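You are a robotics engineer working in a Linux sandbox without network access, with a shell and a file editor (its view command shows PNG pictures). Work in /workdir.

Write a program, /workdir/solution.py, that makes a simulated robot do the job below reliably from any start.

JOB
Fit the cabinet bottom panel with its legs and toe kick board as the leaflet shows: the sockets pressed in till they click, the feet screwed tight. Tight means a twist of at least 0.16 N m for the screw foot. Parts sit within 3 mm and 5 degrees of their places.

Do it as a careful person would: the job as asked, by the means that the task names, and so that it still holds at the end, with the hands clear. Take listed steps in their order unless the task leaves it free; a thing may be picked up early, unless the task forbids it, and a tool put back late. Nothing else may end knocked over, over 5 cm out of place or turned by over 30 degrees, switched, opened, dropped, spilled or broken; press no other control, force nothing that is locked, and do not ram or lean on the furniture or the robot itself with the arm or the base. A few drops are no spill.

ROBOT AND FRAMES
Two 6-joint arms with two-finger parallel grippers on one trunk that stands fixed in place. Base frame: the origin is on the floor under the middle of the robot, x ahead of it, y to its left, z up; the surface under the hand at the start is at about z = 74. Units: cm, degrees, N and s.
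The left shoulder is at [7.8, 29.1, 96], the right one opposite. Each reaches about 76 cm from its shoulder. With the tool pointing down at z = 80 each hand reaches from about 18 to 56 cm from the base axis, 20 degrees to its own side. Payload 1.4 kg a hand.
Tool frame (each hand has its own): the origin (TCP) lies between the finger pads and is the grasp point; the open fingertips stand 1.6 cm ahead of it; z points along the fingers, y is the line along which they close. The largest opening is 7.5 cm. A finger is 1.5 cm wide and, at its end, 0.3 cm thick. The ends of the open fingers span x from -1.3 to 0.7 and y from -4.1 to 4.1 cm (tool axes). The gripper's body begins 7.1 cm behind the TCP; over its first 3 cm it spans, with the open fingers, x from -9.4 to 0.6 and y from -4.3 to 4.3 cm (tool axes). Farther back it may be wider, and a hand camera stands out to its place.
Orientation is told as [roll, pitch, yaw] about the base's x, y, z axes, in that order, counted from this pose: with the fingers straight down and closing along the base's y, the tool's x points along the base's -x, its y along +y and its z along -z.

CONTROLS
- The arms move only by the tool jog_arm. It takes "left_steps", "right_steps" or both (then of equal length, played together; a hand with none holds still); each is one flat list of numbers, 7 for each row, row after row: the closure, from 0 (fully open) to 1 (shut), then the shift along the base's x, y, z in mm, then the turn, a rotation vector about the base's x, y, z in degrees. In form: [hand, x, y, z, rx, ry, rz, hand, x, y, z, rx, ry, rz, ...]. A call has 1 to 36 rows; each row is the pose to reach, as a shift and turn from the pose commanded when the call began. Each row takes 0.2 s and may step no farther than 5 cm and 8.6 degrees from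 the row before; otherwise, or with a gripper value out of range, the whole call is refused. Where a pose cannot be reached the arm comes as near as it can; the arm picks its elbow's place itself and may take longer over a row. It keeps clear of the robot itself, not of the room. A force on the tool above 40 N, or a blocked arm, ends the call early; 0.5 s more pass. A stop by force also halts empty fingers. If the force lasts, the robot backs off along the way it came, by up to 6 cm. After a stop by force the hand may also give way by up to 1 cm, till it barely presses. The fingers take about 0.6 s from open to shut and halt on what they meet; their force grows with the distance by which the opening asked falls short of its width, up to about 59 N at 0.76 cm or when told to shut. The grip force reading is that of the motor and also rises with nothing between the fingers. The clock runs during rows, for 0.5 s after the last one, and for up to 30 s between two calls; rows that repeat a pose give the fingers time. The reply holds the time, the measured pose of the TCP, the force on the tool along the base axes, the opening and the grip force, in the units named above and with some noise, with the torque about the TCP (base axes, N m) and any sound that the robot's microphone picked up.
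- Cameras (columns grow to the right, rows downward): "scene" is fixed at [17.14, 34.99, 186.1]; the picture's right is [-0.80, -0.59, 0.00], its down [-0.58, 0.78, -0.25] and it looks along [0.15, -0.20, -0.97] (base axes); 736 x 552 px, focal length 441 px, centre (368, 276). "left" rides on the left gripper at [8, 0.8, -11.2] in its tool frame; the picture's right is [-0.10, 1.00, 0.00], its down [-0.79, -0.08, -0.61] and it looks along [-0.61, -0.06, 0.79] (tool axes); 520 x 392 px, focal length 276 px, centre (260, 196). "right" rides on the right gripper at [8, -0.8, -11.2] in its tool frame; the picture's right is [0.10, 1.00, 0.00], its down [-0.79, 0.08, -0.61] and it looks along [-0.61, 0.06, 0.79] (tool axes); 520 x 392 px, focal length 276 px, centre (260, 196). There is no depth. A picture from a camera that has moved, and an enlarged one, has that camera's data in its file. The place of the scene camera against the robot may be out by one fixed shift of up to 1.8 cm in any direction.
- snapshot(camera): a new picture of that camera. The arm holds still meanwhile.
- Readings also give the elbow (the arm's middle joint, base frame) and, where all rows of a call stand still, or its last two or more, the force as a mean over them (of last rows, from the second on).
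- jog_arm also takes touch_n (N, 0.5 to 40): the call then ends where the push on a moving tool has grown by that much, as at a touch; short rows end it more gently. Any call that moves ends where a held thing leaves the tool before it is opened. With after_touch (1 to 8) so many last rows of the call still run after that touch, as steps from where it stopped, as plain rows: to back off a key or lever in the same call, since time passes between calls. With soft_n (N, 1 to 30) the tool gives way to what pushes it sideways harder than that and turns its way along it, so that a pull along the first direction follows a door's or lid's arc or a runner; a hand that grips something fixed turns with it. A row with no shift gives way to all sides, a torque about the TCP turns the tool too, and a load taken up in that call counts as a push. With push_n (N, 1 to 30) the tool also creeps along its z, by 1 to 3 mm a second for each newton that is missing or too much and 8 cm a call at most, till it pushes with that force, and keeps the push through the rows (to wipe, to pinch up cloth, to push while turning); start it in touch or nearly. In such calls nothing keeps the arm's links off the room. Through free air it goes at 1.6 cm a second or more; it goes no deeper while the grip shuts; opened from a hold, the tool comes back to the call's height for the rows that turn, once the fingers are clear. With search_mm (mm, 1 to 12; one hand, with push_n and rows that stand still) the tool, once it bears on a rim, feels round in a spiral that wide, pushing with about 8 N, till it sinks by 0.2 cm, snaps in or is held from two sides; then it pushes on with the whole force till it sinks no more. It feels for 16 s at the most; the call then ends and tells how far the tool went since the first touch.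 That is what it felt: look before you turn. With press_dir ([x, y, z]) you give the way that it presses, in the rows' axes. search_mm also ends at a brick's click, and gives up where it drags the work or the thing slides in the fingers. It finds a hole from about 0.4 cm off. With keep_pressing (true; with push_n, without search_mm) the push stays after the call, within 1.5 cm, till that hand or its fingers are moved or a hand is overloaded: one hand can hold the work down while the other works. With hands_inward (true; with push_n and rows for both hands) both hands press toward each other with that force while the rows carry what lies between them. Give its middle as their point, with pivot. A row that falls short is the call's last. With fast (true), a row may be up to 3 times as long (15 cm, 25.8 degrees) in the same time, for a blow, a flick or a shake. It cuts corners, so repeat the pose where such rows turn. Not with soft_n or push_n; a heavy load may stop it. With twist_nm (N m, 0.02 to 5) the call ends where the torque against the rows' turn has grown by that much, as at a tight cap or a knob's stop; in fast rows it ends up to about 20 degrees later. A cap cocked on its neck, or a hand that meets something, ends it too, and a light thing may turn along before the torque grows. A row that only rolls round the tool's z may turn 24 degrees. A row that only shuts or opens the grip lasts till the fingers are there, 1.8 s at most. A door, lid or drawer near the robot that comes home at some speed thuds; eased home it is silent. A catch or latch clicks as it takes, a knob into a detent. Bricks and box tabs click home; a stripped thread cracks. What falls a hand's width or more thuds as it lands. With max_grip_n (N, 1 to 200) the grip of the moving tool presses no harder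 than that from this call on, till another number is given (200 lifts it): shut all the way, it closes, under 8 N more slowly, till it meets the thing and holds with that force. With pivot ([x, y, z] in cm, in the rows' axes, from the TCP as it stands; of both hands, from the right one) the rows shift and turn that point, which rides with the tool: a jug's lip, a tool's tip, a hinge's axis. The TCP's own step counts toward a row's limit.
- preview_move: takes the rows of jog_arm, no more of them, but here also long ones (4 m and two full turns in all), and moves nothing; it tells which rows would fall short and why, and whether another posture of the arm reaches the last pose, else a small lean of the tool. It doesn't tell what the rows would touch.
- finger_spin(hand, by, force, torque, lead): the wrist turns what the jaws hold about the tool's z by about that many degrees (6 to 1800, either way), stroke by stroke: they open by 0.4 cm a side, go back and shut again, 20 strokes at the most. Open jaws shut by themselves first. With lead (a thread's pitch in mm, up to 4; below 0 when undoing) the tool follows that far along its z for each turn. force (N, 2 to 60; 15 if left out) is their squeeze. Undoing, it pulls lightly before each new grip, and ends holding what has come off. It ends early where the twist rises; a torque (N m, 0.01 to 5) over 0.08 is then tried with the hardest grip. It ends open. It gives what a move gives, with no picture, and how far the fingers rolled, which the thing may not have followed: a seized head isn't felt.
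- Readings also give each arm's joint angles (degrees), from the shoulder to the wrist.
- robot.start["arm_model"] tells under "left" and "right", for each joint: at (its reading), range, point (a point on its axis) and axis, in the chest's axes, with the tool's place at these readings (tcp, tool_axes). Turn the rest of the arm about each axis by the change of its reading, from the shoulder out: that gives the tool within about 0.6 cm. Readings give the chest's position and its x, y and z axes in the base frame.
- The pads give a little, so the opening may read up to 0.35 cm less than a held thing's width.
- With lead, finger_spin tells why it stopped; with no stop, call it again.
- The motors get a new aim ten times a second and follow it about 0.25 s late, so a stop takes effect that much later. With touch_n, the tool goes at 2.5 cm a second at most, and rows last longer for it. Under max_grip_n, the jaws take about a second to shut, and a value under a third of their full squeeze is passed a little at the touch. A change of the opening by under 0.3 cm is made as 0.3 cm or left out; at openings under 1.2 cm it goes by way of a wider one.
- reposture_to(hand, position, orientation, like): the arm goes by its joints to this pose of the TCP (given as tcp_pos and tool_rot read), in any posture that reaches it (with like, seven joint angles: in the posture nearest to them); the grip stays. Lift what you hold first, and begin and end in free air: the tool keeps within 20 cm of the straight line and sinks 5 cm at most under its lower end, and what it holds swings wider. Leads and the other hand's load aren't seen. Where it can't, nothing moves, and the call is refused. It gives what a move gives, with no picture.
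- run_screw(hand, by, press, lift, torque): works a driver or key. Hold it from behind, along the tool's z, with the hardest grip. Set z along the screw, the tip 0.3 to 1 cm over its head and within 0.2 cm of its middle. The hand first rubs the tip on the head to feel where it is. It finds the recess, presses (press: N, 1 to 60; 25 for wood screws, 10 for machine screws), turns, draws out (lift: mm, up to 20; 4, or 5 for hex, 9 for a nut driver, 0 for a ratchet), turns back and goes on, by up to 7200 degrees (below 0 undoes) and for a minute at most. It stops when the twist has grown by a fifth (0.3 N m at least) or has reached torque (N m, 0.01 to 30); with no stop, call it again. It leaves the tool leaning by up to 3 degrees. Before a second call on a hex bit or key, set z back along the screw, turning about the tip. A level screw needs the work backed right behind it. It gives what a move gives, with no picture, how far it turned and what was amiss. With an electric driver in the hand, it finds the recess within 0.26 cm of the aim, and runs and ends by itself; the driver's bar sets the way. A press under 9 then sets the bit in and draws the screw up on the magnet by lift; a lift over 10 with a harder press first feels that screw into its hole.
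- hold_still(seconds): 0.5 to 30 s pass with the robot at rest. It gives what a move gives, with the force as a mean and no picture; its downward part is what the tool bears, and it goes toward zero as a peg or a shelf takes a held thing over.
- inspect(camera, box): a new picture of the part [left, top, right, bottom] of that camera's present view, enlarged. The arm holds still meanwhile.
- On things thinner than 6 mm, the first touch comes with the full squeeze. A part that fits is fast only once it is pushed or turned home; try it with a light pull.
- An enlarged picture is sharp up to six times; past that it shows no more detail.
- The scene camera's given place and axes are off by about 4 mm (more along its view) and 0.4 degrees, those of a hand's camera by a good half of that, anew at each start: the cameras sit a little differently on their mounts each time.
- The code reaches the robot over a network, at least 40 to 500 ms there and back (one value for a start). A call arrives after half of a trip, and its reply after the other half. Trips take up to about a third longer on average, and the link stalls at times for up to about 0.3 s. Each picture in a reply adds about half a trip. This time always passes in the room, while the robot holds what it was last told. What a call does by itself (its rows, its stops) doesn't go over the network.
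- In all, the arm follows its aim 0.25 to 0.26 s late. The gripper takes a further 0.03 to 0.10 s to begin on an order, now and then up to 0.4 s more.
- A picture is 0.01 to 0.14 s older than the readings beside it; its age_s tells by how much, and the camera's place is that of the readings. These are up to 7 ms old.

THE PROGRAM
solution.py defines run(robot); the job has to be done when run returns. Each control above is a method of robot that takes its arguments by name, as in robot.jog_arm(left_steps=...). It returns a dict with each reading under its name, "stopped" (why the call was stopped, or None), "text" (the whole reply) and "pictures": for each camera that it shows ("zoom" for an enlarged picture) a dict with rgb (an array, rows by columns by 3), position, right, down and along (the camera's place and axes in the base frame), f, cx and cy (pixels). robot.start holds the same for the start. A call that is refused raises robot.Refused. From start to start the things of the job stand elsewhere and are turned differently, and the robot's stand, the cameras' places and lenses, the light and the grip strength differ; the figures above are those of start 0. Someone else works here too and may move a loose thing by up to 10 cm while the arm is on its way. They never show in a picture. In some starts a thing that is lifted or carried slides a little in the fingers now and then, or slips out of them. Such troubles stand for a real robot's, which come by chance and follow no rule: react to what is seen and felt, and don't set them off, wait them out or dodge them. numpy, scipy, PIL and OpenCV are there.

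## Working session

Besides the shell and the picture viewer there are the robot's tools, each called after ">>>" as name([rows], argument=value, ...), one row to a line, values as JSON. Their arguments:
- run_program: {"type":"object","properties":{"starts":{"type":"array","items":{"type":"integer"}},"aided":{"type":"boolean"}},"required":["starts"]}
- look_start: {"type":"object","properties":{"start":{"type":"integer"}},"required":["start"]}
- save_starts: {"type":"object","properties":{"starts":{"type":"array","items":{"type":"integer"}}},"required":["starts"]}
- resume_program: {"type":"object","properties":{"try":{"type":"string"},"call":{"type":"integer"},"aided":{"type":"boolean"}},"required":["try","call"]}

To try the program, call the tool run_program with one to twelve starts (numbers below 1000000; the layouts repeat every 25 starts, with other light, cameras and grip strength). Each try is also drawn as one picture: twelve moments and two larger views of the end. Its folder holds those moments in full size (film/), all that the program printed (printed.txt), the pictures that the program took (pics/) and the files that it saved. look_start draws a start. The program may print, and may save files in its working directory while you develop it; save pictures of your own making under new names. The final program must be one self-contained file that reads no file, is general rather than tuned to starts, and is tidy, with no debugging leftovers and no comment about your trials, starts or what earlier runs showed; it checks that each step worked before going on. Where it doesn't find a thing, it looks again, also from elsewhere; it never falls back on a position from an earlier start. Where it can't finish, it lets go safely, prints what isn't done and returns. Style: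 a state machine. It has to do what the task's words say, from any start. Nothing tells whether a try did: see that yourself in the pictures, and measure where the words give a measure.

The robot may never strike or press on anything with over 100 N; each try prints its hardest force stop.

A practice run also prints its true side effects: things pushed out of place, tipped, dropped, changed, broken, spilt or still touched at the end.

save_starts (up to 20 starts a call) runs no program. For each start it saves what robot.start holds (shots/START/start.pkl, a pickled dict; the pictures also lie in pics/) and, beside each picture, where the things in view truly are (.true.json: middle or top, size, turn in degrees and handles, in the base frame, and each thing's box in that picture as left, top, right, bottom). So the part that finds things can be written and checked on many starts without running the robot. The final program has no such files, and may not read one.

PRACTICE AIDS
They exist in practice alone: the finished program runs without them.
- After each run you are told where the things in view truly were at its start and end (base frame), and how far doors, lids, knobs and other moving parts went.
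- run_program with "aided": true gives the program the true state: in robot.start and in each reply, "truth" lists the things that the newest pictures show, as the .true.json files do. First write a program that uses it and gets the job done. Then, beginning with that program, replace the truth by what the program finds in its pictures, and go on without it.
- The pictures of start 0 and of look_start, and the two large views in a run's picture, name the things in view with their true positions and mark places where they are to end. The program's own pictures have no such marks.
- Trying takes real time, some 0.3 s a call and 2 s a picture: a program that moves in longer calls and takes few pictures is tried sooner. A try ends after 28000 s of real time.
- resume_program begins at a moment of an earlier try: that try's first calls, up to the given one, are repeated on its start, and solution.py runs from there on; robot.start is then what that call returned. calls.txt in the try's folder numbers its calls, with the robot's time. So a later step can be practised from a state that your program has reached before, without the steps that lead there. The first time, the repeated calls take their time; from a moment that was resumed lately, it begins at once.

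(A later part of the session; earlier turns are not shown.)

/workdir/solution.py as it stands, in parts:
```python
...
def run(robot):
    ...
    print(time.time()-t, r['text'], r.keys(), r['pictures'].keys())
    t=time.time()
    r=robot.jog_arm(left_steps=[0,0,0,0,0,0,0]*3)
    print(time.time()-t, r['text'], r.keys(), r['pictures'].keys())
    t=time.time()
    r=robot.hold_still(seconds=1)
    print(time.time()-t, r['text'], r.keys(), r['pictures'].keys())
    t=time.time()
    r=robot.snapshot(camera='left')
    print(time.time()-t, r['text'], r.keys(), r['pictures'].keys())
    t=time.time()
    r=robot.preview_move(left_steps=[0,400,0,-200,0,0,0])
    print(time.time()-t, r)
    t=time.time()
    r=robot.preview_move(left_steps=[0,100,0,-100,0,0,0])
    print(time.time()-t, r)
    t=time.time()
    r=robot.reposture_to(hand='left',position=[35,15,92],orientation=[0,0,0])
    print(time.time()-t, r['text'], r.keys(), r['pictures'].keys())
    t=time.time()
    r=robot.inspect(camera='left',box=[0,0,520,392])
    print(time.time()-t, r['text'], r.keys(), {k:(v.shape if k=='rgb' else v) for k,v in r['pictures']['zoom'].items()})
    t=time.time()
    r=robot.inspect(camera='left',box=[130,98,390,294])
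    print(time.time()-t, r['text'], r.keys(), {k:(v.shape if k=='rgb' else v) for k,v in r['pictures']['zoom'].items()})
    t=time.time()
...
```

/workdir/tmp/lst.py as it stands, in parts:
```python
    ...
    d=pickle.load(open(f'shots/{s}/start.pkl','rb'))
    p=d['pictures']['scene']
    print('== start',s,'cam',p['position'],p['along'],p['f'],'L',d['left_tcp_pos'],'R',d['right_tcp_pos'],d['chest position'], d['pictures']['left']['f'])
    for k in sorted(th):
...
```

```bash
cd /workdir; cat > dev/base0.py <<'E'
import numpy as np, pickle, time
from scipy.spatial.transform import Rotation as Rot
np.set_printoptions(precision=2,suppress=True,linewidth=170)
R0=np.diag([-1.,1,-1])
def rv(v): return Rot.from_rotvec(np.radians(v)).as_matrix()
def vr(R): return np.degrees(Rot.from_matrix(R).as_rotvec())
def Rz(a): return rv([0,0,a])
def Ry(a): return rv([0,a,0])
def Rx(a): return rv([a,0,0])
def tool(yaw=0,tilt=0,roll=0):
    "tilt>0: fingers point outward"
    return Rz(yaw)@Ry(-tilt)@Rx(roll)@R0
def rpy(R): return Rot.from_matrix(R@R0).as_euler('xyz',degrees=True)
SIDE={'left':1,'right':-1}
LO=np.array([-148,-88,2,-88,2,-118.]);HI=np.array([173,118,175,88,178,118.])
def ik(h,p,R):
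    s=SIDE[h]
    W=p-R@np.array([4.4,0,16.63])-np.array([6,30*s,96])
    az=np.arctan2(W[1],W[0]); u=np.array([np.cos(az),np.sin(az),0]); n=np.array([-u[1],u[0],0])
    z=R[:,2]
    d=np.array([z@u,z[2]]); d/=np.linalg.norm(d)
    P=np.array([W@u-2,W[2]])-7.4*d
    L1,L2=26.4,np.hypot(24.5,6); r=np.linalg.norm(P)
    if r>L1+L2-1e-6: return None
    a=np.arccos(np.clip((L1*L1+r*r-L2*L2)/(2*L1*r),-1,1)); b=np.arccos(np.clip((L1*L1+L2*L2-r*r)/(2*L1*L2),-1,1))
    q2=np.pi/2-np.arctan2(P[1],P[0])-a
    q4=np.pi-b+np.arctan2(6,24.5)
    q5=np.arctan2(d[0],d[1])%(2*np.pi)-q2-q4
    d3=d[0]*u+np.array([0,0,d[1]]); a6=np.cross(d3,n)
    q6=np.arcsin(np.clip(z@n,-1,1))
    x=-R[:,0]; q7=np.arctan2(-np.cross(a6,x)@z,a6@x)
    return np.degrees([-s*az,q2,q4,q5,np.pi/2+s*q6,s*q7])
def margin(h,p,R):
    q=ik(h,np.array(p,float),R)
    if q is None: return -99
    m=np.minimum(q-LO,HI-q); m[2]=min(m[2],q[2]-13.8)
    return m.min()
class Bot:
    def __init__(s,robot):
        s.r=robot; s.st=dict(robot.start); s.grip={'left':0.,'right':0.}; s.log=[]; s.n=0
    def call(s,name,**k):
        s.n+=1
        r=getattr(s.r,name)(**k)
        s.st.update({a:b for a,b in r.items() if a not in('pictures',)})
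        s.log.append((s.n,name,k,{a:(b if a!='pictures' else {c:{x:y for x,y in p.items() if x!='rgb'} for c,p in b.items()}) for a,b in r.items()}))
        return r
    def save(s): pickle.dump(s.log,open('log.pkl','wb'))
    def pose(s,h):
        return np.array(s.st[h+'_tcp_pos']),Rot.from_euler('xyz',s.st[h+'_tool_rot'],degrees=True).as_matrix()@R0
    def rows(s,h,dp,w,n=None,g=None,step=3.5):
        n=n or int(max(1,np.ceil(np.linalg.norm(dp)/step),np.ceil(np.linalg.norm(w)/8)))
        g=s.grip[h] if g is None else g
        s.grip[h]=g
        return [float(x) for i in range(1,n+1) for x in [g,*(np.array(dp)*10*i/n),*(np.array(w)*i/n)]]
    def jog(s,h,dp=(0,0,0),w=(0,0,0),n=None,g=None,step=3.5,**k):
        return s.call('jog_arm',**{h+'_steps':s.rows(h,dp,w,n,g,step)},**k)
    def go(s,h,p,R,it=1,**k):
        for i in range(it):
            p0,Ra=s.pose(h)
            r=s.jog(h,np.array(p)-p0,vr(R@Ra.T),**k)
        return r
    def rep(s,h,p,R):
        return s.call('reposture_to',hand=h,position=[float(x) for x in p],orientation=[float(x) for x in rpy(R)])
    def park(s,h):
        p,R=s.pose(h)
        if p[2]<97: s.jog(h,[0,0,98-p[2]])
        s.rep(h,[8,SIDE[h]*55,100],tool(SIDE[h]*85))
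    def snap(s,c): return s.call('snapshot',camera=c)['pictures'][c]
    def zoom(s,c,box): return s.call('inspect',camera=c,box=[int(b) for b in box])['pictures']['zoom']
    def show(s,h,r,tag=''):
        print(s.n,tag,'t',r.get('time_s'),'p',r[h+'_tcp_pos'],r[h+'_tool_rot'],'F',r[h+'_contact_force'],r.get(h+'_mean force'),'T',r[h+'_wrist_torque'],'g',r[h+'_grip_width'],r[h+'_grip_force'],'stop',r['stopped'],{k:v for k,v in r.items() if not k.startswith(('left_','right_','chest','text','time_s','stopped','pictures','truth','left joints','right joints'))},flush=True)
def proj(pic,P):
    d=np.array(P,float)-pic['position']
    z=d@pic['along']
    return np.stack([pic['cx']+pic['f']*(d@pic['right'])/z,pic['cy']+pic['f']*(d@pic['down'])/z],-1)
def zoom_at(b,cam,pic,P,k=6):
    h,w=pic['rgb'].shape[:2]
    u,v=proj(pic,P); a=w/k/2; c=h/k/2
    u=np.clip(u,a,w-a); v=np.clip(v,c,h-c)
    return b.zoom(cam,[u-a,v-c,u+a,v+c])
E
cat > dev/t_ik.py <<'E'
exec(open('dev/base0.py').read())
for s in [0,1,5,7]:
    d=pickle.load(open(f'shots/{s}/start.pkl','rb'))
    for h in SIDE:
        R=Rot.from_euler('xyz',d[h+'_tool_rot'],degrees=True).as_matrix()@R0
        print(ik(h,np.array(d[h+'_tcp_pos']),R),d[h+'_joint angles'])
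for tl in [0,10,20,30,45,60,75]:
  for z in [76,85,92]:
    ok=[x for x in np.arange(10,90,.5) if margin('left',[x,30,z],tool(0,tl))>5]
    print(tl,z,ok[0]-6,ok[-1]-6)
E
python3 dev/t_ik.py
```

```text
[27.6  11.07 81.8  87.21 89.73 27.7 ] [27.6, 11.1, 0.0, 81.8, 87.2, 89.7, 27.7]
[-32.18   4.7   91.57  83.16  90.35 -32.18] [-32.2, 4.7, 0.0, 91.6, 83.1, 90.4, -32.2]
[-26.05   5.32 104.23  70.23  90.67 -26.05] [-26.1, 5.3, 0.0, 104.2, 70.2, 90.7, -26.1]
[16.81 14.52 92.99 72.72 89.72 16.81] [16.8, 14.5, 0.0, 93.0, 72.7, 89.7, 16.8]
[-15.09   6.8  102.73  70.57  90.75 -15.1 ] [-15.1, 6.8, 0.0, 102.8, 70.6, 90.7, -15.1]
[  2.67  -3.52 112.94  71.27  89.67   2.67] [2.7, -3.5, 0.0, 112.9, 71.3, 89.7, 2.6]
[32.75 19.06 87.09 74.01 90.25 32.85] [32.8, 19.1, 0.0, 87.1, 74.0, 90.2, 32.9]
[28.66 11.91 96.18 71.77 89.74 28.76] [28.7, 11.9, 0.0, 96.2, 71.8, 89.8, 28.8]
0 76 8.0 49.0
0 85 4.0 47.0
0 92 4.0 42.5
10 76 12.0 53.0
10 85 4.0 51.5
10 92 4.0 48.5
20 76 16.0 57.0
20 85 4.0 55.5
20 92 4.0 53.5
30 76 20.5 61.5
30 85 8.0 60.0
30 92 5.0 58.0
45 76 27.0 67.0
45 85 21.5 66.5
45 92 11.5 64.5
60 76 33.0 72.0
60 85 30.5 71.5
60 92 18.5 70.5
75 76 48.0 74.5
75 85 36.5 75.5
75 92 33.0 75.0
```

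```bash
cd /workdir; cat > dev/e1.py <<'E'
def run(robot):
    b=Bot(robot)
    for h in SIDE: b.park(h)
    r=b.call('snapshot',camera='scene'); sc=r['pictures']['scene']; T=r['truth']
    print(T)
    P=[t for t in T if 'panel' in t['name']]
    if P: c=np.array(P[0]['centre'])
    else: c=np.array([t for t in T if 'leg holder' in t['name']][0]['centre'])+[-.1,26.2,0]
    zoom_at(b,'scene',sc,c,3)
    for t in T:
        if 'holder' not in t['name'] and 'panel' not in t['name']: zoom_at(b,'scene',sc,t['centre'],6)
    rng=np.random.default_rng(0)
    for h in SIDE:
        s=SIDE[h]; k=0
        while k<16:
            p=c+[rng.uniform(-9,10),rng.uniform(-10,10),rng.uniform(8,18)]
            R=tool(rng.uniform(-90,60)*s,rng.uniform(-15,40),rng.uniform(-10,10))
            if margin(h,p,R)<8: continue
            try:
                if k==0: b.rep(h,p+[0,0,3],R)
                r=b.go(h,p,R)
            except robot.Refused as e:
                print('ref',e); continue
            b.show(h,r,str((p,rpy(R))))
            b.snap(h); k+=1
        b.park(h)
    b.save()
E
cat dev/base0.py dev/e1.py > solution.py
```

```text
(no output)
```

>>> run_program(starts=[1,0,6,16], aided=true)

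```text
start 1: the program crashed; ended at 6 s after 5 calls; force stops 0; side effects: none; picture: runs/005_start1/film.png
truly, at the start (base frame, cm): plinth leg middle [28.5, -19.3, 77.8], turned -179.0 degrees; plinth leg middle [66.7, -11.4, 77.8], turned -33.0 degrees; plinth leg middle [68.7, -26.5, 77.8], turned 138.0 degrees; plinth leg middle [64.3, -1.4, 77.8], turned 92.0 degrees; kick clip middle [36.6, 26.0, 74.8], turned 129.0 degrees; kick clip middle [56.1, 44.5, 74.8], turned -174.0 degrees; toe kick board middle [48.0, -37.5, 79.4], turned -15.0 degrees; leg socket middle [64.7, 37.1, 75.8], turned 55.0 degrees; screw foot middle [28.7, -4.3, 75.6], turned 25.0 degrees; leg socket middle [32.4, 34.4, 75.8], turned -25.0 degrees; screw foot middle [28.7, 3.1, 75.6], turned -178.0 degrees; leg socket middle [43.1, 43.7, 75.8], turned -96.0 degrees; screw foot middle [41.1, -17.2, 75.8], turned -90.0 degrees; leg socket middle [53.6, 26.0, 76.6], turned -91.0 degrees; screw foot middle [41.1, -25.2, 75.8], turned -90.0 degrees; leg holder middle [45.0, -21.2, 74.9], turned -90.0 degrees
truly, at the end (base frame, cm): plinth leg middle [28.5, -19.3, 77.8], turned -179.0 degrees; plinth leg middle [66.7, -11.4, 77.8], turned -33.0 degrees; plinth leg middle [68.7, -26.5, 77.8], turned 138.0 degrees; plinth leg middle [64.3, -1.4, 77.8], turned 92.0 degrees; kick clip middle [36.6, 26.0, 74.8], turned 129.0 degrees; kick clip middle [56.1, 44.5, 74.8], turned -174.0 degrees; toe kick board middle [48.0, -37.5, 79.4], turned -15.0 degrees; leg socket middle [64.7, 37.1, 75.8], turned 55.0 degrees; screw foot middle [28.7, -4.3, 75.6], turned 25.0 degrees; leg socket middle [32.4, 34.4, 75.8], turned -25.0 degrees; screw foot middle [28.7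, 3.1, 75.6], turned -178.0 degrees; leg socket middle [43.1, 43.7, 75.8], turned -96.0 degrees; screw foot middle [41.1, -17.2, 75.8], turned -90.0 degrees; leg socket middle [53.6, 26.0, 76.6], turned -91.0 degrees; screw foot middle [41.1, -25.2, 75.8], turned -90.0 degrees
[{'name': 'plinth leg', 'centre': [28.5, -19.3, 77.8], 'size': [3.0, 3.0, 7.6], 'yaw': -179.0, 'tilt': 0, 'foot_top_z': [74.0, 81.6]}, {'name': 'plinth leg', 'centre': [66.7, -11.4, 77.8], 'size': [3.0, 3.0, 7.6], 'yaw': -33.0, 'tilt': 0, 'foot_top_z': [74.0, 81.6]}, {'name': 'plinth leg', 'centre': [68.7, -26.5, 77.8], 'size': [3.0, 3.0, 7.6], 'yaw': 138.0, 'tilt': 0, 'foot_top_z': [74.0, 81.6]}, {'name': 'plinth leg', 'centre': [64.3, -1.4, 77.8], 'size': [3.0, 3.0, 7.6], 'yaw': 92.0, 'tilt': 0, 'foot_top_z': [74.0, 81.6]}, {'name': 'kick clip', 'centre': [36.6, 26.0, 74.8], 'size': [4.0, 6.4, 1.6], 'yaw': 129.0, 'tilt': 0, 'foot_top_z': [74.0, 75.6]}, {'name': 'kick clip', 'centre': [56.1, 44.5, 74.8], 'size': [4.0, 6.4, 1.6], 'yaw': -174.0, 'tilt': 0, 'foot_top_z': [74.0, 75.6]}, {'name': 'toe kick board', 'centre': [48.0, -37.5, 79.4], 'size': [30.0, 3.3, 9.6], 'yaw': -15.0, 'tilt': 0, 'foot_top_z': [74.6, 84.2]}, {'name': 'leg socket', 'centre': [64.7, 37.1, 75.8], 'size': [5.6, 4.4, 3.6], 'yaw': 55.0, 'tilt': 0, 'foot_top_z': [74.0, 77.6]}, {'name': 'screw foot', 'centre': [28.7, -4.3, 75.6], 'size': [4.8, 4.8, 3.3], 'yaw': 25.0, 'tilt': 0, 'foot_top_z': [74.0, 77.3]}, {'name': 'leg socket', 'centre': [32.4, 34.4, 75.8], 'size': [5.6, 4.4, 3.6], 'yaw': -25.0, 'tilt': 0, 'foot_top_z': [74.0, 77.6]}, {'name': 'screw foot', 'centre': [28.7, 3.1, 75.6], 'size': [4.8, 4.8, 3.3], 'yaw': -178.0, 'tilt': 0, 'foot_top_z': [74.0, 77.3]}, {'name': 'leg socket', 'centre': [43.1, 43.7, 75.8], 'size': [5.6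, 4.4, 3.6], 'yaw': -96.0, 'tilt': 0, 'foot_top_z': [74.0, 77.6]}, {'name': 'screw foot', 'centre': [41.1, -17.2, 75.8], 'size': [4.8, 4.8, 3.3], 'yaw': -90.0, 'tilt': 0, 'foot_top_z': [74.2, 77.5]}, {'name': 'leg socket', 'centre': [53.6, 26.0, 76.6], 'size': [5.6, 4.4, 3.6], 'yaw': -91.0, 'tilt': 0, 'foot_top_z': [74.8, 78.4]}, {'name': 'screw foot', 'centre': [41.1, -25.2, 75.8], 'size': [4.8, 4.8, 3.3], 'yaw': -90.0, 'tilt': 0, 'foot_top_z': [74.2, 77.5]}]
Traceback (most recent call last):
  File "solution.py", line 88, in run
    else: c=np.array([t for t in T if 'leg holder' in t['name']][0]['centre'])+[-.1,26.2,0]
                     ~~~~~~~~~~~~~~~~~~~~~~~~~~~~~~~~~~~~~~~~~~~^^^
IndexError: list index out of range

start 0: the program crashed; ended at 5 s after 3 calls; force stops 0; side effects: none; picture: runs/005_start0/film.png
truly, at the start (base frame, cm): plinth leg middle [61.2, -25.3, 75.5], turned -103.0 degrees; plinth leg middle [44.9, -40.9, 77.8], turned -90.0 degrees; plinth leg middle [49.2, -25.9, 77.8], turned 164.0 degrees; plinth leg middle [58.3, -17.6, 77.8], turned -141.0 degrees; kick clip middle [25.0, 14.8, 74.8], turned 0.0 degrees; kick clip middle [29.9, 39.4, 74.8], turned 22.0 degrees; toe kick board middle [41.9, -31.5, 79.4], turned 2.0 degrees; leg socket middle [60.9, 40.9, 75.8], turned 59.0 degrees; screw foot middle [22.8, -8.8, 75.6], turned 156.0 degrees; leg socket middle [39.5, 54.9, 75.8], turned -149.0 degrees; screw foot middle [23.4, -17.0, 75.6], turned 172.0 degrees; leg socket middle [60.1, 50.1, 75.8], turned -74.0 degrees; screw foot middle [57.4, 13.9, 75.6], turned 21.0 degrees; leg socket middle [50.0, 32.7, 76.6], turned -90.0 degrees; screw foot middle [36.1, -20.2, 75.8], turned -90.0 degrees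; cabinet bottom panel middle [39.9, 10.0, 74.9], turned -90.0 degrees
truly, at the end (base frame, cm): plinth leg middle [61.2, -25.3, 75.5], turned -103.0 degrees; plinth leg middle [44.9, -40.9, 77.8], turned -90.0 degrees; plinth leg middle [49.2, -25.9, 77.8], turned 164.0 degrees; plinth leg middle [58.3, -17.6, 77.8], turned -141.0 degrees; kick clip middle [25.0, 14.8, 74.8], turned 0.0 degrees; kick clip middle [29.9, 39.4, 74.8], turned 22.0 degrees; toe kick board middle [41.9, -31.5, 79.4], turned 2.0 degrees; leg socket middle [60.9, 40.9, 75.8], turned 59.0 degrees; screw foot middle [22.8, -8.8, 75.6], turned 156.0 degrees; leg socket middle [39.5, 54.9, 75.8], turned -149.0 degrees; screw foot middle [23.4, -17.0, 75.6], turned 172.0 degrees; leg socket middle [60.1, 50.1, 75.8], turned -74.0 degrees; screw foot middle [57.4, 13.9, 75.6], turned 21.0 degrees; leg socket middle [50.0, 32.7, 76.6], turned -90.0 degrees; screw foot middle [36.1, -20.2, 75.8], turned -90.0 degrees
[{'name': 'plinth leg', 'centre': [61.2, -25.3, 75.5], 'size': [3.0, 3.0, 7.6], 'yaw': -103.0, 'tilt': 90, 'foot_top_z': [73.7, 77.2]}, {'name': 'plinth leg', 'centre': [44.9, -40.9, 77.8], 'size': [3.0, 3.0, 7.6], 'yaw': -90.0, 'tilt': 0, 'foot_top_z': [74.0, 81.6]}, {'name': 'plinth leg', 'centre': [49.2, -25.9, 77.8], 'size': [3.0, 3.0, 7.6], 'yaw': 164.0, 'tilt': 0, 'foot_top_z': [74.0, 81.6]}, {'name': 'plinth leg', 'centre': [58.3, -17.6, 77.8], 'size': [3.0, 3.0, 7.6], 'yaw': -141.0, 'tilt': 0, 'foot_top_z': [74.0, 81.6]}, {'name': 'kick clip', 'centre': [25.0, 14.8, 74.8], 'size': [4.0, 6.4, 1.6], 'yaw': 0.0, 'tilt': 0, 'foot_top_z': [74.0, 75.6]}, {'name': 'kick clip', 'centre': [29.9, 39.4, 74.8], 'size': [4.0, 6.4, 1.6], 'yaw': 22.0, 'tilt': 0, 'foot_top_z': [74.0, 75.6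]}, {'name': 'toe kick board', 'centre': [41.9, -31.5, 79.4], 'size': [30.0, 3.3, 9.6], 'yaw': 2.0, 'tilt': 0, 'foot_top_z': [74.6, 84.2]}, {'name': 'leg socket', 'centre': [60.9, 40.9, 75.8], 'size': [5.6, 4.4, 3.6], 'yaw': 59.0, 'tilt': 0, 'foot_top_z': [74.0, 77.6]}, {'name': 'screw foot', 'centre': [22.8, -8.8, 75.6], 'size': [4.8, 4.8, 3.3], 'yaw': 156.0, 'tilt': 52, 'foot_top_z': [72.3, 78.8]}, {'name': 'leg socket', 'centre': [39.5, 54.9, 75.8], 'size': [5.6, 4.4, 3.6], 'yaw': -149.0, 'tilt': 0, 'foot_top_z': [74.0, 77.6]}, {'name': 'screw foot', 'centre': [23.4, -17.0, 75.6], 'size': [4.8, 4.8, 3.3], 'yaw': 172.0, 'tilt': 0, 'foot_top_z': [74.0, 77.3]}, {'name': 'leg socket', 'centre': [60.1, 50.1, 75.8], 'size': [5.6, 4.4, 3.6], 'yaw': -74.0, 'tilt': 0, 'foot_top_z': [74.0, 77.6]}, {'name': 'screw foot', 'centre': [57.4, 13.9, 75.6], 'size': [4.8, 4.8, 3.3], 'yaw': 21.0, 'tilt': 0, 'foot_top_z': [74.0, 77.3]}, {'name': 'leg socket', 'centre': [50.0, 32.7, 76.6], 'size': [5.6, 4.4, 3.6], 'yaw': -90.0, 'tilt': 0, 'foot_top_z': [74.8, 78.4]}, {'name': 'screw foot', 'centre': [36.1, -20.2, 75.8], 'size': [4.8, 4.8, 3.3], 'yaw': -90.0, 'tilt': 0, 'foot_top_z': [74.2, 77.5]}]
Traceback (most recent call last):
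  File "solution.py", line 88, in run
    else: c=np.array([t for t in T if 'leg holder' in t['name']][0]['centre'])+[-.1,26.2,0]
                     ~~~~~~~~~~~~~~~~~~~~~~~~~~~~~~~~~~~~~~~~~~~^^^
IndexError: list index out of range

start 6: the program crashed; ended at 6 s after 5 calls; force stops 0; side effects: none; picture: runs/005_start6/film.png
truly, at the start (base frame, cm): plinth leg middle [66.0, 11.6, 77.8], turned -117.0 degrees; plinth leg middle [53.9, -15.2, 78.0], turned -90.0 degrees; plinth leg middle [68.7, 1.8, 77.8], turned -23.0 degrees; plinth leg middle [70.0, -11.1, 77.8], turned -80.0 degrees; kick clip middle [51.4, 56.6, 74.8], turned 87.0 degrees; kick clip middle [33.6, 25.1, 74.8], turned -143.0 degrees; toe kick board middle [53.5, -39.7, 78.8], turned -169.0 degrees; leg socket middle [75.5, 41.2, 75.8], turned -117.0 degrees; screw foot middle [38.3, -7.2, 75.8], turned -90.0 degrees; leg socket middle [51.6, 37.5, 76.6], turned -92.0 degrees; screw foot middle [32.6, -17.1, 75.6], turned -27.0 degrees; leg socket middle [36.0, 34.7, 75.8], turned -101.0 degrees; screw foot middle [46.1, -7.2, 75.8], turned -90.0 degrees; leg socket middle [42.2, 45.5, 75.8], turned 156.0 degrees; screw foot middle [64.5, -26.8, 75.6], turned -73.0 degrees; socket holder middle [55.8, 41.6, 74.9], turned -92.0 degrees
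truly, at the end (base frame, cm): plinth leg middle [66.0, 11.6, 77.8], turned -117.0 degrees; plinth leg middle [53.9, -15.2, 78.0], turned -90.0 degrees; plinth leg middle [68.7, 1.8, 77.8], turned -23.0 degrees; plinth leg middle [70.0, -11.1, 77.8], turned -80.0 degrees; kick clip middle [51.4, 56.6, 74.8], turned 87.0 degrees; kick clip middle [33.6, 25.1, 74.8], turned -143.0 degrees; toe kick board middle [53.5, -39.7, 78.8], turned -169.0 degrees; leg socket middle [75.5, 41.2, 75.8], turned -117.0 degrees; screw foot middle [38.3, -7.2, 75.8], turned -90.0 degrees; leg socket middle [51.6, 37.5, 76.6], turned -92.0 degrees; screw foot middle [32.6, -17.1, 75.6], turned -27.0 degrees; leg socket middle [36.0, 34.7, 75.8], turned -101.0 degrees; screw foot middle [46.1, -7.2, 75.8], turned -90.0 degrees; leg socket middle [42.2, 45.5, 75.8], turned 156.0 degrees; screw foot middle [64.5, -26.8, 75.6], turned -73.0 degrees
[{'name': 'plinth leg', 'centre': [66.0, 11.6, 77.8], 'size': [3.0, 3.0, 7.6], 'yaw': -117.0, 'tilt': 0, 'foot_top_z': [74.0, 81.6]}, {'name': 'plinth leg', 'centre': [53.9, -15.2, 78.0], 'size': [3.0, 3.0, 7.6], 'yaw': -90.0, 'tilt': 0, 'foot_top_z': [74.2, 81.8]}, {'name': 'plinth leg', 'centre': [68.7, 1.8, 77.8], 'size': [3.0, 3.0, 7.6], 'yaw': -23.0, 'tilt': 0, 'foot_top_z': [74.0, 81.6]}, {'name': 'plinth leg', 'centre': [70.0, -11.1, 77.8], 'size': [3.0, 3.0, 7.6], 'yaw': -80.0, 'tilt': 0, 'foot_top_z': [74.0, 81.6]}, {'name': 'kick clip', 'centre': [51.4, 56.6, 74.8], 'size': [4.0, 6.4, 1.6], 'yaw': 87.0, 'tilt': 0, 'foot_top_z': [74.0, 75.6]}, {'name': 'kick clip', 'centre': [33.6, 25.1, 74.8], 'size': [4.0, 6.4, 1.6], 'yaw': -143.0, 'tilt': 0, 'foot_top_z': [74.0, 75.6]}, {'name': 'toe kick board', 'centre': [53.5, -39.7, 78.8], 'size':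 [30.0, 3.3, 9.6], 'yaw': -169.0, 'tilt': 0, 'foot_top_z': [74.0, 83.6]}, {'name': 'leg socket', 'centre': [75.5, 41.2, 75.8], 'size': [5.6, 4.4, 3.6], 'yaw': -117.0, 'tilt': 0, 'foot_top_z': [74.0, 77.6]}, {'name': 'screw foot', 'centre': [38.3, -7.2, 75.8], 'size': [4.8, 4.8, 3.3], 'yaw': -90.0, 'tilt': 0, 'foot_top_z': [74.2, 77.5]}, {'name': 'leg socket', 'centre': [51.6, 37.5, 76.6], 'size': [5.6, 4.4, 3.6], 'yaw': -92.0, 'tilt': 0, 'foot_top_z': [74.8, 78.4]}, {'name': 'screw foot', 'centre': [32.6, -17.1, 75.6], 'size': [4.8, 4.8, 3.3], 'yaw': -27.0, 'tilt': 0, 'foot_top_z': [74.0, 77.3]}, {'name': 'leg socket', 'centre': [36.0, 34.7, 75.8], 'size': [5.6, 4.4, 3.6], 'yaw': -101.0, 'tilt': 0, 'foot_top_z': [74.0, 77.6]}, {'name': 'screw foot', 'centre': [46.1, -7.2, 75.8], 'size': [4.8, 4.8, 3.3], 'yaw': -90.0, 'tilt': 0, 'foot_top_z': [74.2, 77.5]}, {'name': 'leg socket', 'centre': [42.2, 45.5, 75.8], 'size': [5.6, 4.4, 3.6], 'yaw': 156.0, 'tilt': 0, 'foot_top_z': [74.0, 77.6]}, {'name': 'screw foot', 'centre': [64.5, -26.8, 75.6], 'size': [4.8, 4.8, 3.3], 'yaw': -73.0, 'tilt': 0, 'foot_top_z': [74.0, 77.3]}]
Traceback (most recent call last):
  File "solution.py", line 88, in run
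    else: c=np.array([t for t in T if 'leg holder' in t['name']][0]['centre'])+[-.1,26.2,0]
                     ~~~~~~~~~~~~~~~~~~~~~~~~~~~~~~~~~~~~~~~~~~~^^^
IndexError: list index out of range

start 16: the program crashed; ended at 6 s after 5 calls; force stops 0; side effects: none; picture: runs/005_start16/film.png
truly, at the start (base frame, cm): plinth leg middle [50.4, -9.4, 78.0], turned -89.0 degrees; plinth leg middle [33.8, -33.8, 77.8], turned 58.0 degrees; plinth leg middle [61.1, 2.2, 77.8], turned -163.0 degrees; plinth leg middle [65.4, -10.8, 77.8], turned -96.0 degrees; kick clip middle [32.5, 50.4, 74.8], turned 113.0 degrees; kick clip middle [32.8, 38.2, 74.8], turned -62.0 degrees; toe kick board middle [43.7, -25.5, 79.4], turned 2.0 degrees; leg socket middle [63.8, 24.9, 75.8], turned -106.0 degrees; screw foot middle [60.9, 9.6, 75.6], turned -143.0 degrees; leg socket middle [45.9, 42.2, 76.6], turned -80.0 degrees; screw foot middle [26.0, -10.8, 75.6], turned 155.0 degrees; leg socket middle [63.0, 38.8, 75.8], turned 146.0 degrees; screw foot middle [26.8, 7.6, 75.6], turned 88.0 degrees; leg socket middle [53.8, 43.5, 76.6], turned -80.0 degrees; screw foot middle [42.7, -17.5, 75.8], turned -89.0 degrees; cabinet bottom panel middle [44.9, 15.0, 74.9], turned -90.0 degrees
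truly, at the end (base frame, cm): plinth leg middle [50.4, -9.4, 78.0], turned -89.0 degrees; plinth leg middle [33.8, -33.8, 77.8], turned 58.0 degrees; plinth leg middle [61.1, 2.2, 77.8], turned -163.0 degrees; plinth leg middle [65.4, -10.8, 77.8], turned -96.0 degrees; kick clip middle [32.5, 50.4, 74.8], turned 113.0 degrees; kick clip middle [32.8, 38.2, 74.8], turned -62.0 degrees; toe kick board middle [43.7, -25.5, 79.4], turned 2.0 degrees; leg socket middle [63.8, 24.9, 75.8], turned -106.0 degrees; screw foot middle [60.9, 9.6, 75.6], turned -143.0 degrees; leg socket middle [45.9, 42.2, 76.6], turned -80.0 degrees; screw foot middle [26.0, -10.8, 75.6], turned 155.0 degrees; leg socket middle [63.0, 38.8, 75.8], turned 146.0 degrees; screw foot middle [26.8, 7.6, 75.6], turned 88.0 degrees; leg socket middle [53.8, 43.5, 76.6], turned -80.0 degrees; screw foot middle [42.7, -17.5, 75.8], turned -89.0 degrees
[{'name': 'plinth leg', 'centre': [50.4, -9.4, 78.0], 'size': [3.0, 3.0, 7.6], 'yaw': -89.0, 'tilt': 0, 'foot_top_z': [74.2, 81.8]}, {'name': 'plinth leg', 'centre': [33.8, -33.8, 77.8], 'size': [3.0, 3.0, 7.6], 'yaw': 58.0, 'tilt': 0, 'foot_top_z': [74.0, 81.6]}, {'name': 'plinth leg', 'centre': [61.1, 2.2, 77.8], 'size': [3.0, 3.0, 7.6], 'yaw': -163.0, 'tilt': 0, 'foot_top_z': [74.0, 81.6]}, {'name': 'plinth leg', 'centre': [65.4, -10.8, 77.8], 'size': [3.0, 3.0, 7.6], 'yaw': -96.0, 'tilt': 0, 'foot_top_z': [74.0, 81.6]}, {'name': 'kick clip', 'centre': [32.5, 50.4, 74.8], 'size': [4.0, 6.4, 1.6], 'yaw': 113.0, 'tilt': 0, 'foot_top_z': [74.0, 75.6]}, {'name': 'kick clip', 'centre': [32.8, 38.2, 74.8], 'size': [4.0, 6.4, 1.6], 'yaw': -62.0, 'tilt': 0, 'foot_top_z': [74.0, 75.6]}, {'name': 'toe kick board', 'centre': [43.7, -25.5, 79.4], 'size': [30.0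, 3.3, 9.6], 'yaw': 2.0, 'tilt': 0, 'foot_top_z': [74.6, 84.2]}, {'name': 'leg socket', 'centre': [63.8, 24.9, 75.8], 'size': [5.6, 4.4, 3.6], 'yaw': -106.0, 'tilt': 0, 'foot_top_z': [74.0, 77.6]}, {'name': 'screw foot', 'centre': [60.9, 9.6, 75.6], 'size': [4.8, 4.8, 3.3], 'yaw': -143.0, 'tilt': 0, 'foot_top_z': [74.0, 77.3]}, {'name': 'leg socket', 'centre': [45.9, 42.2, 76.6], 'size': [5.6, 4.4, 3.6], 'yaw': -80.0, 'tilt': 0, 'foot_top_z': [74.8, 78.4]}, {'name': 'screw foot', 'centre': [26.0, -10.8, 75.6], 'size': [4.8, 4.8, 3.3], 'yaw': 155.0, 'tilt': 0, 'foot_top_z': [74.0, 77.3]}, {'name': 'leg socket', 'centre': [63.0, 38.8, 75.8], 'size': [5.6, 4.4, 3.6], 'yaw': 146.0, 'tilt': 0, 'foot_top_z': [74.0, 77.6]}, {'name': 'screw foot', 'centre': [26.8, 7.6, 75.6], 'size': [4.8, 4.8, 3.3], 'yaw': 88.0, 'tilt': 0, 'foot_top_z': [74.0, 77.3]}, {'name': 'leg socket', 'centre': [53.8, 43.5, 76.6], 'size': [5.6, 4.4, 3.6], 'yaw': -80.0, 'tilt': 0, 'foot_top_z': [74.8, 78.4]}, {'name': 'screw foot', 'centre': [42.7, -17.5, 75.8], 'size': [4.8, 4.8, 3.3], 'yaw': -89.0, 'tilt': 0, 'foot_top_z': [74.2, 77.5]}]
Traceback (most recent call last):
  File "solution.py", line 88, in run
    else: c=np.array([t for t in T if 'leg holder' in t['name']][0]['centre'])+[-.1,26.2,0]
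                     ~~~~~~~~~~~~~~~~~~~~~~~~~~~~~~~~~~~~~~~~~~~^^^
IndexError: list index out of range
```

```bash
cd /workdir; ls runs runs/005*; cut -c1-330 runs/005*/printed.txt
```

```text
runs:
002_start1
003_start1
004_start1
005_start0
005_start1
005_start16
005_start6

runs/005_start0:
calls.txt
film
film.png
pics
printed.txt
solution.py

runs/005_start1:
calls.txt
film
film.png
pics
printed.txt
solution.py

runs/005_start16:
calls.txt
film
film.png
pics
printed.txt
solution.py

runs/005_start6:
calls.txt
film
film.png
pics
printed.txt
solution.py
[{'name': 'plinth leg', 'centre': [61.2, -25.3, 75.5], 'size': [3.0, 3.0, 7.6], 'yaw': -103.0, 'tilt': 90, 'foot_top_z': [73.7, 77.2]}, {'name': 'plinth leg', 'centre': [44.9, -40.9, 77.8], 'size': [3.0, 3.0, 7.6], 'yaw': -90.0, 'tilt': 0, 'foot_top_z': [74.0, 81.6]}, {'name': 'plinth leg', 'centre': [49.2, -25.9, 77.8], 'size':
Traceback (most recent call last):
  File "solution.py", line 88, in run
    else: c=np.array([t for t in T if 'leg holder' in t['name']][0]['centre'])+[-.1,26.2,0]
                     ~~~~~~~~~~~~~~~~~~~~~~~~~~~~~~~~~~~~~~~~~~~^^^
IndexError: list index out of range
[{'name': 'plinth leg', 'centre': [28.5, -19.3, 77.8], 'size': [3.0, 3.0, 7.6], 'yaw': -179.0, 'tilt': 0, 'foot_top_z': [74.0, 81.6]}, {'name': 'plinth leg', 'centre': [66.7, -11.4, 77.8], 'size': [3.0, 3.0, 7.6], 'yaw': -33.0, 'tilt': 0, 'foot_top_z': [74.0, 81.6]}, {'name': 'plinth leg', 'centre': [68.7, -26.5, 77.8], 'size': 
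Traceback (most recent call last):
  File "solution.py", line 88, in run
    else: c=np.array([t for t in T if 'leg holder' in t['name']][0]['centre'])+[-.1,26.2,0]
                     ~~~~~~~~~~~~~~~~~~~~~~~~~~~~~~~~~~~~~~~~~~~^^^
IndexError: list index out of range
[{'name': 'plinth leg', 'centre': [50.4, -9.4, 78.0], 'size': [3.0, 3.0, 7.6], 'yaw': -89.0, 'tilt': 0, 'foot_top_z': [74.2, 81.8]}, {'name': 'plinth leg', 'centre': [33.8, -33.8, 77.8], 'size': [3.0, 3.0, 7.6], 'yaw': 58.0, 'tilt': 0, 'foot_top_z': [74.0, 81.6]}, {'name': 'plinth leg', 'centre': [61.1, 2.2, 77.8], 'size': [3.0,
Traceback (most recent call last):
  File "solution.py", line 88, in run
    else: c=np.array([t for t in T if 'leg holder' in t['name']][0]['centre'])+[-.1,26.2,0]
                     ~~~~~~~~~~~~~~~~~~~~~~~~~~~~~~~~~~~~~~~~~~~^^^
IndexError: list index out of range
[{'name': 'plinth leg', 'centre': [66.0, 11.6, 77.8], 'size': [3.0, 3.0, 7.6], 'yaw': -117.0, 'tilt': 0, 'foot_top_z': [74.0, 81.6]}, {'name': 'plinth leg', 'centre': [53.9, -15.2, 78.0], 'size': [3.0, 3.0, 7.6], 'yaw': -90.0, 'tilt': 0, 'foot_top_z': [74.2, 81.8]}, {'name': 'plinth leg', 'centre': [68.7, 1.8, 77.8], 'size': [3.
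Traceback (most recent call last):
  File "solution.py", line 88, in run
    else: c=np.array([t for t in T if 'leg holder' in t['name']][0]['centre'])+[-.1,26.2,0]
                     ~~~~~~~~~~~~~~~~~~~~~~~~~~~~~~~~~~~~~~~~~~~^^^
IndexError: list index out of range
```

```bash
cd /workdir; cat >> dev/base0.py <<'E'
import cv2
_LOG=None
def print(*a,**k):
    global _LOG
    import builtins,os
    if os.path.exists('dev'): return builtins.print(*a,**k)
    if _LOG is None: _LOG=open('out.txt','w')
    builtins.print(*a,file=_LOG,flush=True)
def ortho(pic,z,x0=12,x1=85,y0=-75,y1=85,res=.25):
    X,Y=np.meshgrid(np.arange(x1,x0,-res),np.arange(y1,y0,-res),indexing='ij')
    uv=proj(pic,np.stack([X,Y,X*0+z],-1)).astype(np.float32)-.5
    return cv2.remap(pic['rgb'],uv[...,0],uv[...,1],cv2.INTER_LINEAR),X,Y
def panel_rough(sc):
    im,X,Y=ortho(sc,75.8); im=im.astype(float)+1
    s=(im[...,2]/im[...,0]>.85)*im.mean(-1)*(X<64)
    f=cv2.blur(s,(110,80)); i=np.unravel_index(f.argmax(),f.shape)
    return np.array([X[i],Y[i],74.9])
E
python3 - <<'E'
s=open('/workdir/dev/e1.py').read()
a=s.index("    print(T)"); b=s.index("    zoom_at(b,'scene',sc,c,3)")
s=s[:a]+"    c=panel_rough(sc); print(c)\n"+s[b:]
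open('/workdir/dev/e1.py','w').write(s)
E
cat dev/base0.py dev/e1.py > solution.py
```

```text
(no output)
```

>>> run_program(starts=[1,0,6], aided=true)

```text
start 1: the program ran to its end; ended at 107 s after 91 calls; force stops 0; side effects: none; picture: runs/006_start1/film.png
truly, at the start (base frame, cm): plinth leg middle [28.5, -19.3, 77.8], turned -179.0 degrees; plinth leg middle [66.7, -11.4, 77.8], turned -33.0 degrees; plinth leg middle [68.7, -26.5, 77.8], turned 138.0 degrees; plinth leg middle [64.3, -1.4, 77.8], turned 92.0 degrees; kick clip middle [36.6, 26.0, 74.8], turned 129.0 degrees; kick clip middle [56.1, 44.5, 74.8], turned -174.0 degrees; toe kick board middle [48.0, -37.5, 79.4], turned -15.0 degrees; leg socket middle [64.7, 37.1, 75.8], turned 55.0 degrees; screw foot middle [28.7, -4.3, 75.6], turned 25.0 degrees; leg socket middle [32.4, 34.4, 75.8], turned -25.0 degrees; screw foot middle [28.7, 3.1, 75.6], turned -178.0 degrees; leg socket middle [43.1, 43.7, 75.8], turned -96.0 degrees; screw foot middle [41.1, -17.2, 75.8], turned -90.0 degrees; leg socket middle [53.6, 26.0, 76.6], turned -91.0 degrees; screw foot middle [41.1, -25.2, 75.8], turned -90.0 degrees; leg holder middle [45.0, -21.2, 74.9], turned -90.0 degrees
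truly, at the end (base frame, cm): plinth leg middle [28.5, -19.3, 77.8], turned -179.0 degrees; plinth leg middle [66.7, -11.4, 77.8], turned -33.0 degrees; plinth leg middle [68.7, -26.5, 77.8], turned 138.0 degrees; plinth leg middle [64.3, -1.4, 77.8], turned 92.0 degrees; kick clip middle [36.6, 26.0, 74.8], turned 129.0 degrees; kick clip middle [56.1, 44.5, 74.8], turned -174.0 degrees; toe kick board middle [48.0, -37.5, 79.4], turned -15.0 degrees; leg socket middle [64.7, 37.1, 75.8], turned 55.0 degrees; screw foot middle [28.7, -4.3, 75.6], turned 25.0 degrees; leg socket middle [32.4, 34.4, 75.8], turned -25.0 degrees; screw foot middle [28.7, 3.1, 75.6], turned -178.0 degrees; leg socket middle [43.1, 43.7, 75.8], turned -96.0 degrees; screw foot middle [41.1, -17.2, 75.8], turned -90.0 degrees; leg socket middle [53.6, 26.0, 76.6], turned -91.0 degrees; screw foot middle [41.1, -25.2, 75.8], turned -90.0 degrees

start 0: the program ran to its end; ended at 120 s after 90 calls; force stops 0; side effects: none; picture: runs/006_start0/film.png
truly, at the start (base frame, cm): plinth leg middle [61.2, -25.3, 75.5], turned -103.0 degrees; plinth leg middle [44.9, -40.9, 77.8], turned -90.0 degrees; plinth leg middle [49.2, -25.9, 77.8], turned 164.0 degrees; plinth leg middle [58.3, -17.6, 77.8], turned -141.0 degrees; kick clip middle [25.0, 14.8, 74.8], turned 0.0 degrees; kick clip middle [29.9, 39.4, 74.8], turned 22.0 degrees; toe kick board middle [41.9, -31.5, 79.4], turned 2.0 degrees; leg socket middle [60.9, 40.9, 75.8], turned 59.0 degrees; screw foot middle [22.8, -8.8, 75.6], turned 156.0 degrees; leg socket middle [39.5, 54.9, 75.8], turned -149.0 degrees; screw foot middle [23.4, -17.0, 75.6], turned 172.0 degrees; leg socket middle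 [60.1, 50.1, 75.8], turned -74.0 degrees; screw foot middle [57.4, 13.9, 75.6], turned 21.0 degrees; leg socket middle [50.0, 32.7, 76.6], turned -90.0 degrees; screw foot middle [36.1, -20.2, 75.8], turned -90.0 degrees; cabinet bottom panel middle [39.9, 10.0, 74.9], turned -90.0 degrees
truly, at the end (base frame, cm): plinth leg middle [61.2, -25.3, 75.5], turned -103.0 degrees; plinth leg middle [44.9, -40.9, 77.8], turned -90.0 degrees; plinth leg middle [49.2, -25.9, 77.8], turned 164.0 degrees; plinth leg middle [58.3, -17.6, 77.8], turned -141.0 degrees; kick clip middle [25.0, 14.8, 74.8], turned 0.0 degrees; kick clip middle [29.9, 39.4, 74.8], turned 22.0 degrees; toe kick board middle [41.9, -31.5, 79.4], turned 2.0 degrees; leg socket middle [60.9, 40.9, 75.8], turned 59.0 degrees; screw foot middle [22.8, -8.8, 75.6], turned 156.0 degrees; leg socket middle [39.5, 54.9, 75.8], turned -149.0 degrees; screw foot middle [23.4, -17.0, 75.6], turned 172.0 degrees; leg socket middle [60.1, 50.1, 75.8], turned -74.0 degrees; screw foot middle [57.4, 13.9, 75.6], turned 21.0 degrees; leg socket middle [50.0, 32.7, 76.6], turned -90.0 degrees; screw foot middle [36.1, -20.2, 75.8], turned -90.0 degrees

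start 6: the program ran to its end; ended at 119 s after 91 calls; force stops 0; side effects: none; picture: runs/006_start6/film.png
truly, at the start (base frame, cm): plinth leg middle [66.0, 11.6, 77.8], turned -117.0 degrees; plinth leg middle [53.9, -15.2, 78.0], turned -90.0 degrees; plinth leg middle [68.7, 1.8, 77.8], turned -23.0 degrees; plinth leg middle [70.0, -11.1, 77.8], turned -80.0 degrees; kick clip middle [51.4, 56.6, 74.8], turned 87.0 degrees; kick clip middle [33.6, 25.1, 74.8], turned -143.0 degrees; toe kick board middle [53.5, -39.7, 78.8], turned -169.0 degrees; leg socket middle [75.5, 41.2, 75.8], turned -117.0 degrees; screw foot middle [38.3, -7.2, 75.8], turned -90.0 degrees; leg socket middle [51.6, 37.5, 76.6], turned -92.0 degrees; screw foot middle [32.6, -17.1, 75.6], turned -27.0 degrees; leg socket middle [36.0, 34.7, 75.8], turned -101.0 degrees; screw foot middle [46.1, -7.2, 75.8], turned -90.0 degrees; leg socket middle [42.2, 45.5, 75.8], turned 156.0 degrees; screw foot middle [64.5, -26.8, 75.6], turned -73.0 degrees; socket holder middle [55.8, 41.6, 74.9], turned -92.0 degrees
truly, at the end (base frame, cm): plinth leg middle [66.0, 11.6, 77.8], turned -117.0 degrees; plinth leg middle [53.9, -15.2, 78.0], turned -90.0 degrees; plinth leg middle [68.7, 1.8, 77.8], turned -23.0 degrees; plinth leg middle [70.0, -11.1, 77.8], turned -80.0 degrees; kick clip middle [51.4, 56.6, 74.8], turned 87.0 degrees; kick clip middle [33.6, 25.1, 74.8], turned -143.0 degrees; toe kick board middle [53.5, -39.7, 78.8], turned -169.0 degrees; leg socket middle [75.5, 41.2, 75.8], turned -117.0 degrees; screw foot middle [38.3, -7.2, 75.8], turned -90.0 degrees; leg socket middle [51.6, 37.5, 76.6], turned -92.0 degrees; screw foot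 middle [32.6, -17.1, 75.6], turned -27.0 degrees; leg socket middle [36.0, 34.7, 75.8], turned -101.0 degrees; screw foot middle [46.1, -7.2, 75.8], turned -90.0 degrees; leg socket middle [42.2, 45.5, 75.8], turned 156.0 degrees; screw foot middle [64.5, -26.8, 75.6], turned -73.0 degrees
```

```bash
cd /workdir; ls runs/006_start1; cut -c1-250 runs/006_start1/out.txt | head -20; tail -1 runs/006*/calls.txt
```

```text
calls.txt
film
film.png
log.pkl
out.txt
pics
printed.txt
solution.py
[43.    4.25 74.9 ]
23 (array([46.1 , -0.35, 83.31]), array([  8.26, -29.73, -87.52])) t 14.6 p [46.17, -0.41, 83.33] [8.3, -29.8, -87.5] F [1.2, -0.4, 1.8] None T [0.04, 0.09, 0.0] g 7.5 0.1 stop None {}
25 (array([45.53,  8.84, 88.34]), array([ -9.95, -29.87,  50.26])) t 19.0 p [45.52, 9.01, 88.26] [-9.9, -29.4, 49.9] F [1.8, -0.7, -0.2] None T [0.0, -0.05, 0.01] g 7.5 0.0 stop None {}
27 (array([50.29, -5.08, 90.2 ]), array([  0.83, -32.47, -63.65])) t 22.9 p [50.39, -4.88, 90.44] [1.4, -32.9, -63.5] F [-9.8, 7.1, -0.9] None T [-0.03, -0.07, 0.03] g 7.5 0.2 stop None {}
29 (array([39.69,  2.7 , 83.18]), array([  2.94, -21.88, -71.36])) t 25.0 p [39.7, 2.63, 82.45] [1.8, -21.5, -70.8] F [5.0, -5.6, -0.6] None T [0.01, 0.04, 0.01] g 7.5 0.0 stop None {}
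31 (array([47.08,  2.03, 84.25]), array([ -3.8 , -13.89,  18.22])) t 28.2 p [47.03, 1.73, 84.84] [-3.4, -14.3, 17.4] F [-4.3, 3.3, -1.2] None T [0.0, -0.01, -0.04] g 7.5 0.0 stop None {}
33 (array([43.23, 12.04, 92.24]), array([ -3.56, -16.43, -36.33])) t 30.7 p [43.23, 12.25, 91.82] [-3.3, -15.7, -36.1] F [-3.7, 0.8, -0.8] None T [-0.01, -0.05, 0.03] g 7.5 0.1 stop None {}
35 (array([35.6 , 10.9 , 90.77]), array([ -8.83, -33.21, -54.09])) t 32.5 p [35.7, 11.02, 90.9] [-9.0, -33.3, -53.7] F [0.5, -1.5, -0.6] None T [0.06, 0.01, 0.07] g 7.5 0.1 stop None {}
37 (array([40.39, -2.74, 87.4 ]), array([-8.96,  2.31, 29.45])) t 36.0 p [40.34, -2.75, 87.63] [-9.2, 1.7, 29.2] F [-6.5, 5.5, 0.1] None T [0.0, -0.03, -0.04] g 7.5 0.1 stop None {}
39 (array([37.79, 13.09, 86.55]), array([  8.54, -19.6 , -74.18])) t 39.7 p [37.62, 12.92, 86.37] [8.6, -19.1, -73.9] F [2.4, -1.3, 0.7] None T [0.01, 0.04, 0.04] g 7.5 0.0 stop None {}
41 (array([42.37, 13.34, 87.9 ]), array([  9.9 , -19.11, -26.22])) t 42.1 p [42.55, 13.45, 88.0] [9.8, -19.5, -26.5] F [3.4, -3.6, 0.7] None T [0.05, 0.02, -0.03] g 7.5 0.1 stop None {}
43 (array([41.88,  8.94, 90.01]), array([ 4.58,  8.68, 49.81])) t 45.5 p [41.8, 8.86, 90.02] [4.8, 8.5, 49.7] F [-8.8, 3.7, -1.4] None T [0.03, -0.04, -0.07] g 7.5 0.0 stop None {}
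45 (array([51.62, 13.61, 83.05]), array([  9.14, -38.97,  39.55])) t 47.9 p [51.66, 13.61, 83.36] [8.5, -38.6, 40.2] F [-7.7, 5.6, 1.0] None T [-0.07, 0.04, -0.06] g 7.5 0.1 stop None {}
47 (array([36.83, 13.7 , 91.8 ]), array([ -5.35, -11.4 ,  33.36])) t 50.0 p [36.78, 13.63, 91.2] [-5.1, -11.4, 33.2] F [4.6, -2.6, 0.7] None T [0.02, 0.01, 0.08] g 7.5 0.0 stop None {}
49 (array([49.24, 12.72, 85.56]), array([ 8.62, -9.35, -9.16])) t 52.2 p [49.23, 12.74, 86.02] [8.2, -9.8, -9.2] F [-9.0, 4.0, -0.5] None T [-0.11, -0.02, 0.06] g 7.5 0.1 stop None {}
51 (array([34.77,  8.89, 89.04]), array([ -9.68, -24.56, -85.75])) t 55.5 p [34.96, 8.95, 88.64] [-9.2, -24.1, -85.4] F [3.6, -0.9, -0.2] None T [0.0, 0.01, 0.0] g 7.5 0.1 stop None {}
53 (array([48.4 ,  4.51, 92.19]), array([ -8.67, -31.27, -80.09])) t 57.5 p [48.19, 4.54, 92.26] [-8.1, -31.6, -81.2] F [-7.4, 2.4, -2.6] None T [0.03, -0.06, 0.03] g 7.5 0.1 stop None {}
58 (array([50.87, -1.23, 84.15]), array([  1.08, -17.24,  46.75])) t 64.6 p [50.48, -1.74, 83.14] [1.3, -16.0, 46.4] F [0.5, 0.1, -0.9] None T [0.02, 0.03, -0.03] g 7.5 0.1 stop None {}
60 (array([49.38,  5.46, 85.78]), array([  2.53, -30.  ,  28.07])) t 66.2 p [49.75, 5.46, 85.72] [2.3, -29.9, 28.3] F [8.4, 6.3, 0.1] None T [0.02, 0.07, 0.06] g 7.5 0.1 stop None {}
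62 (array([52.22,  1.64, 88.43]), array([ -7.09, -31.66,   0.91])) t 68.5 p [52.24, 1.49, 88.66] [-6.9, -32.0, 0.5] F [8.0, 6.2, 1.1] None T [-0.08, -0.05, -0.05] g 7.5 0.0 stop None {}tail: option used in invalid context -- 1
```

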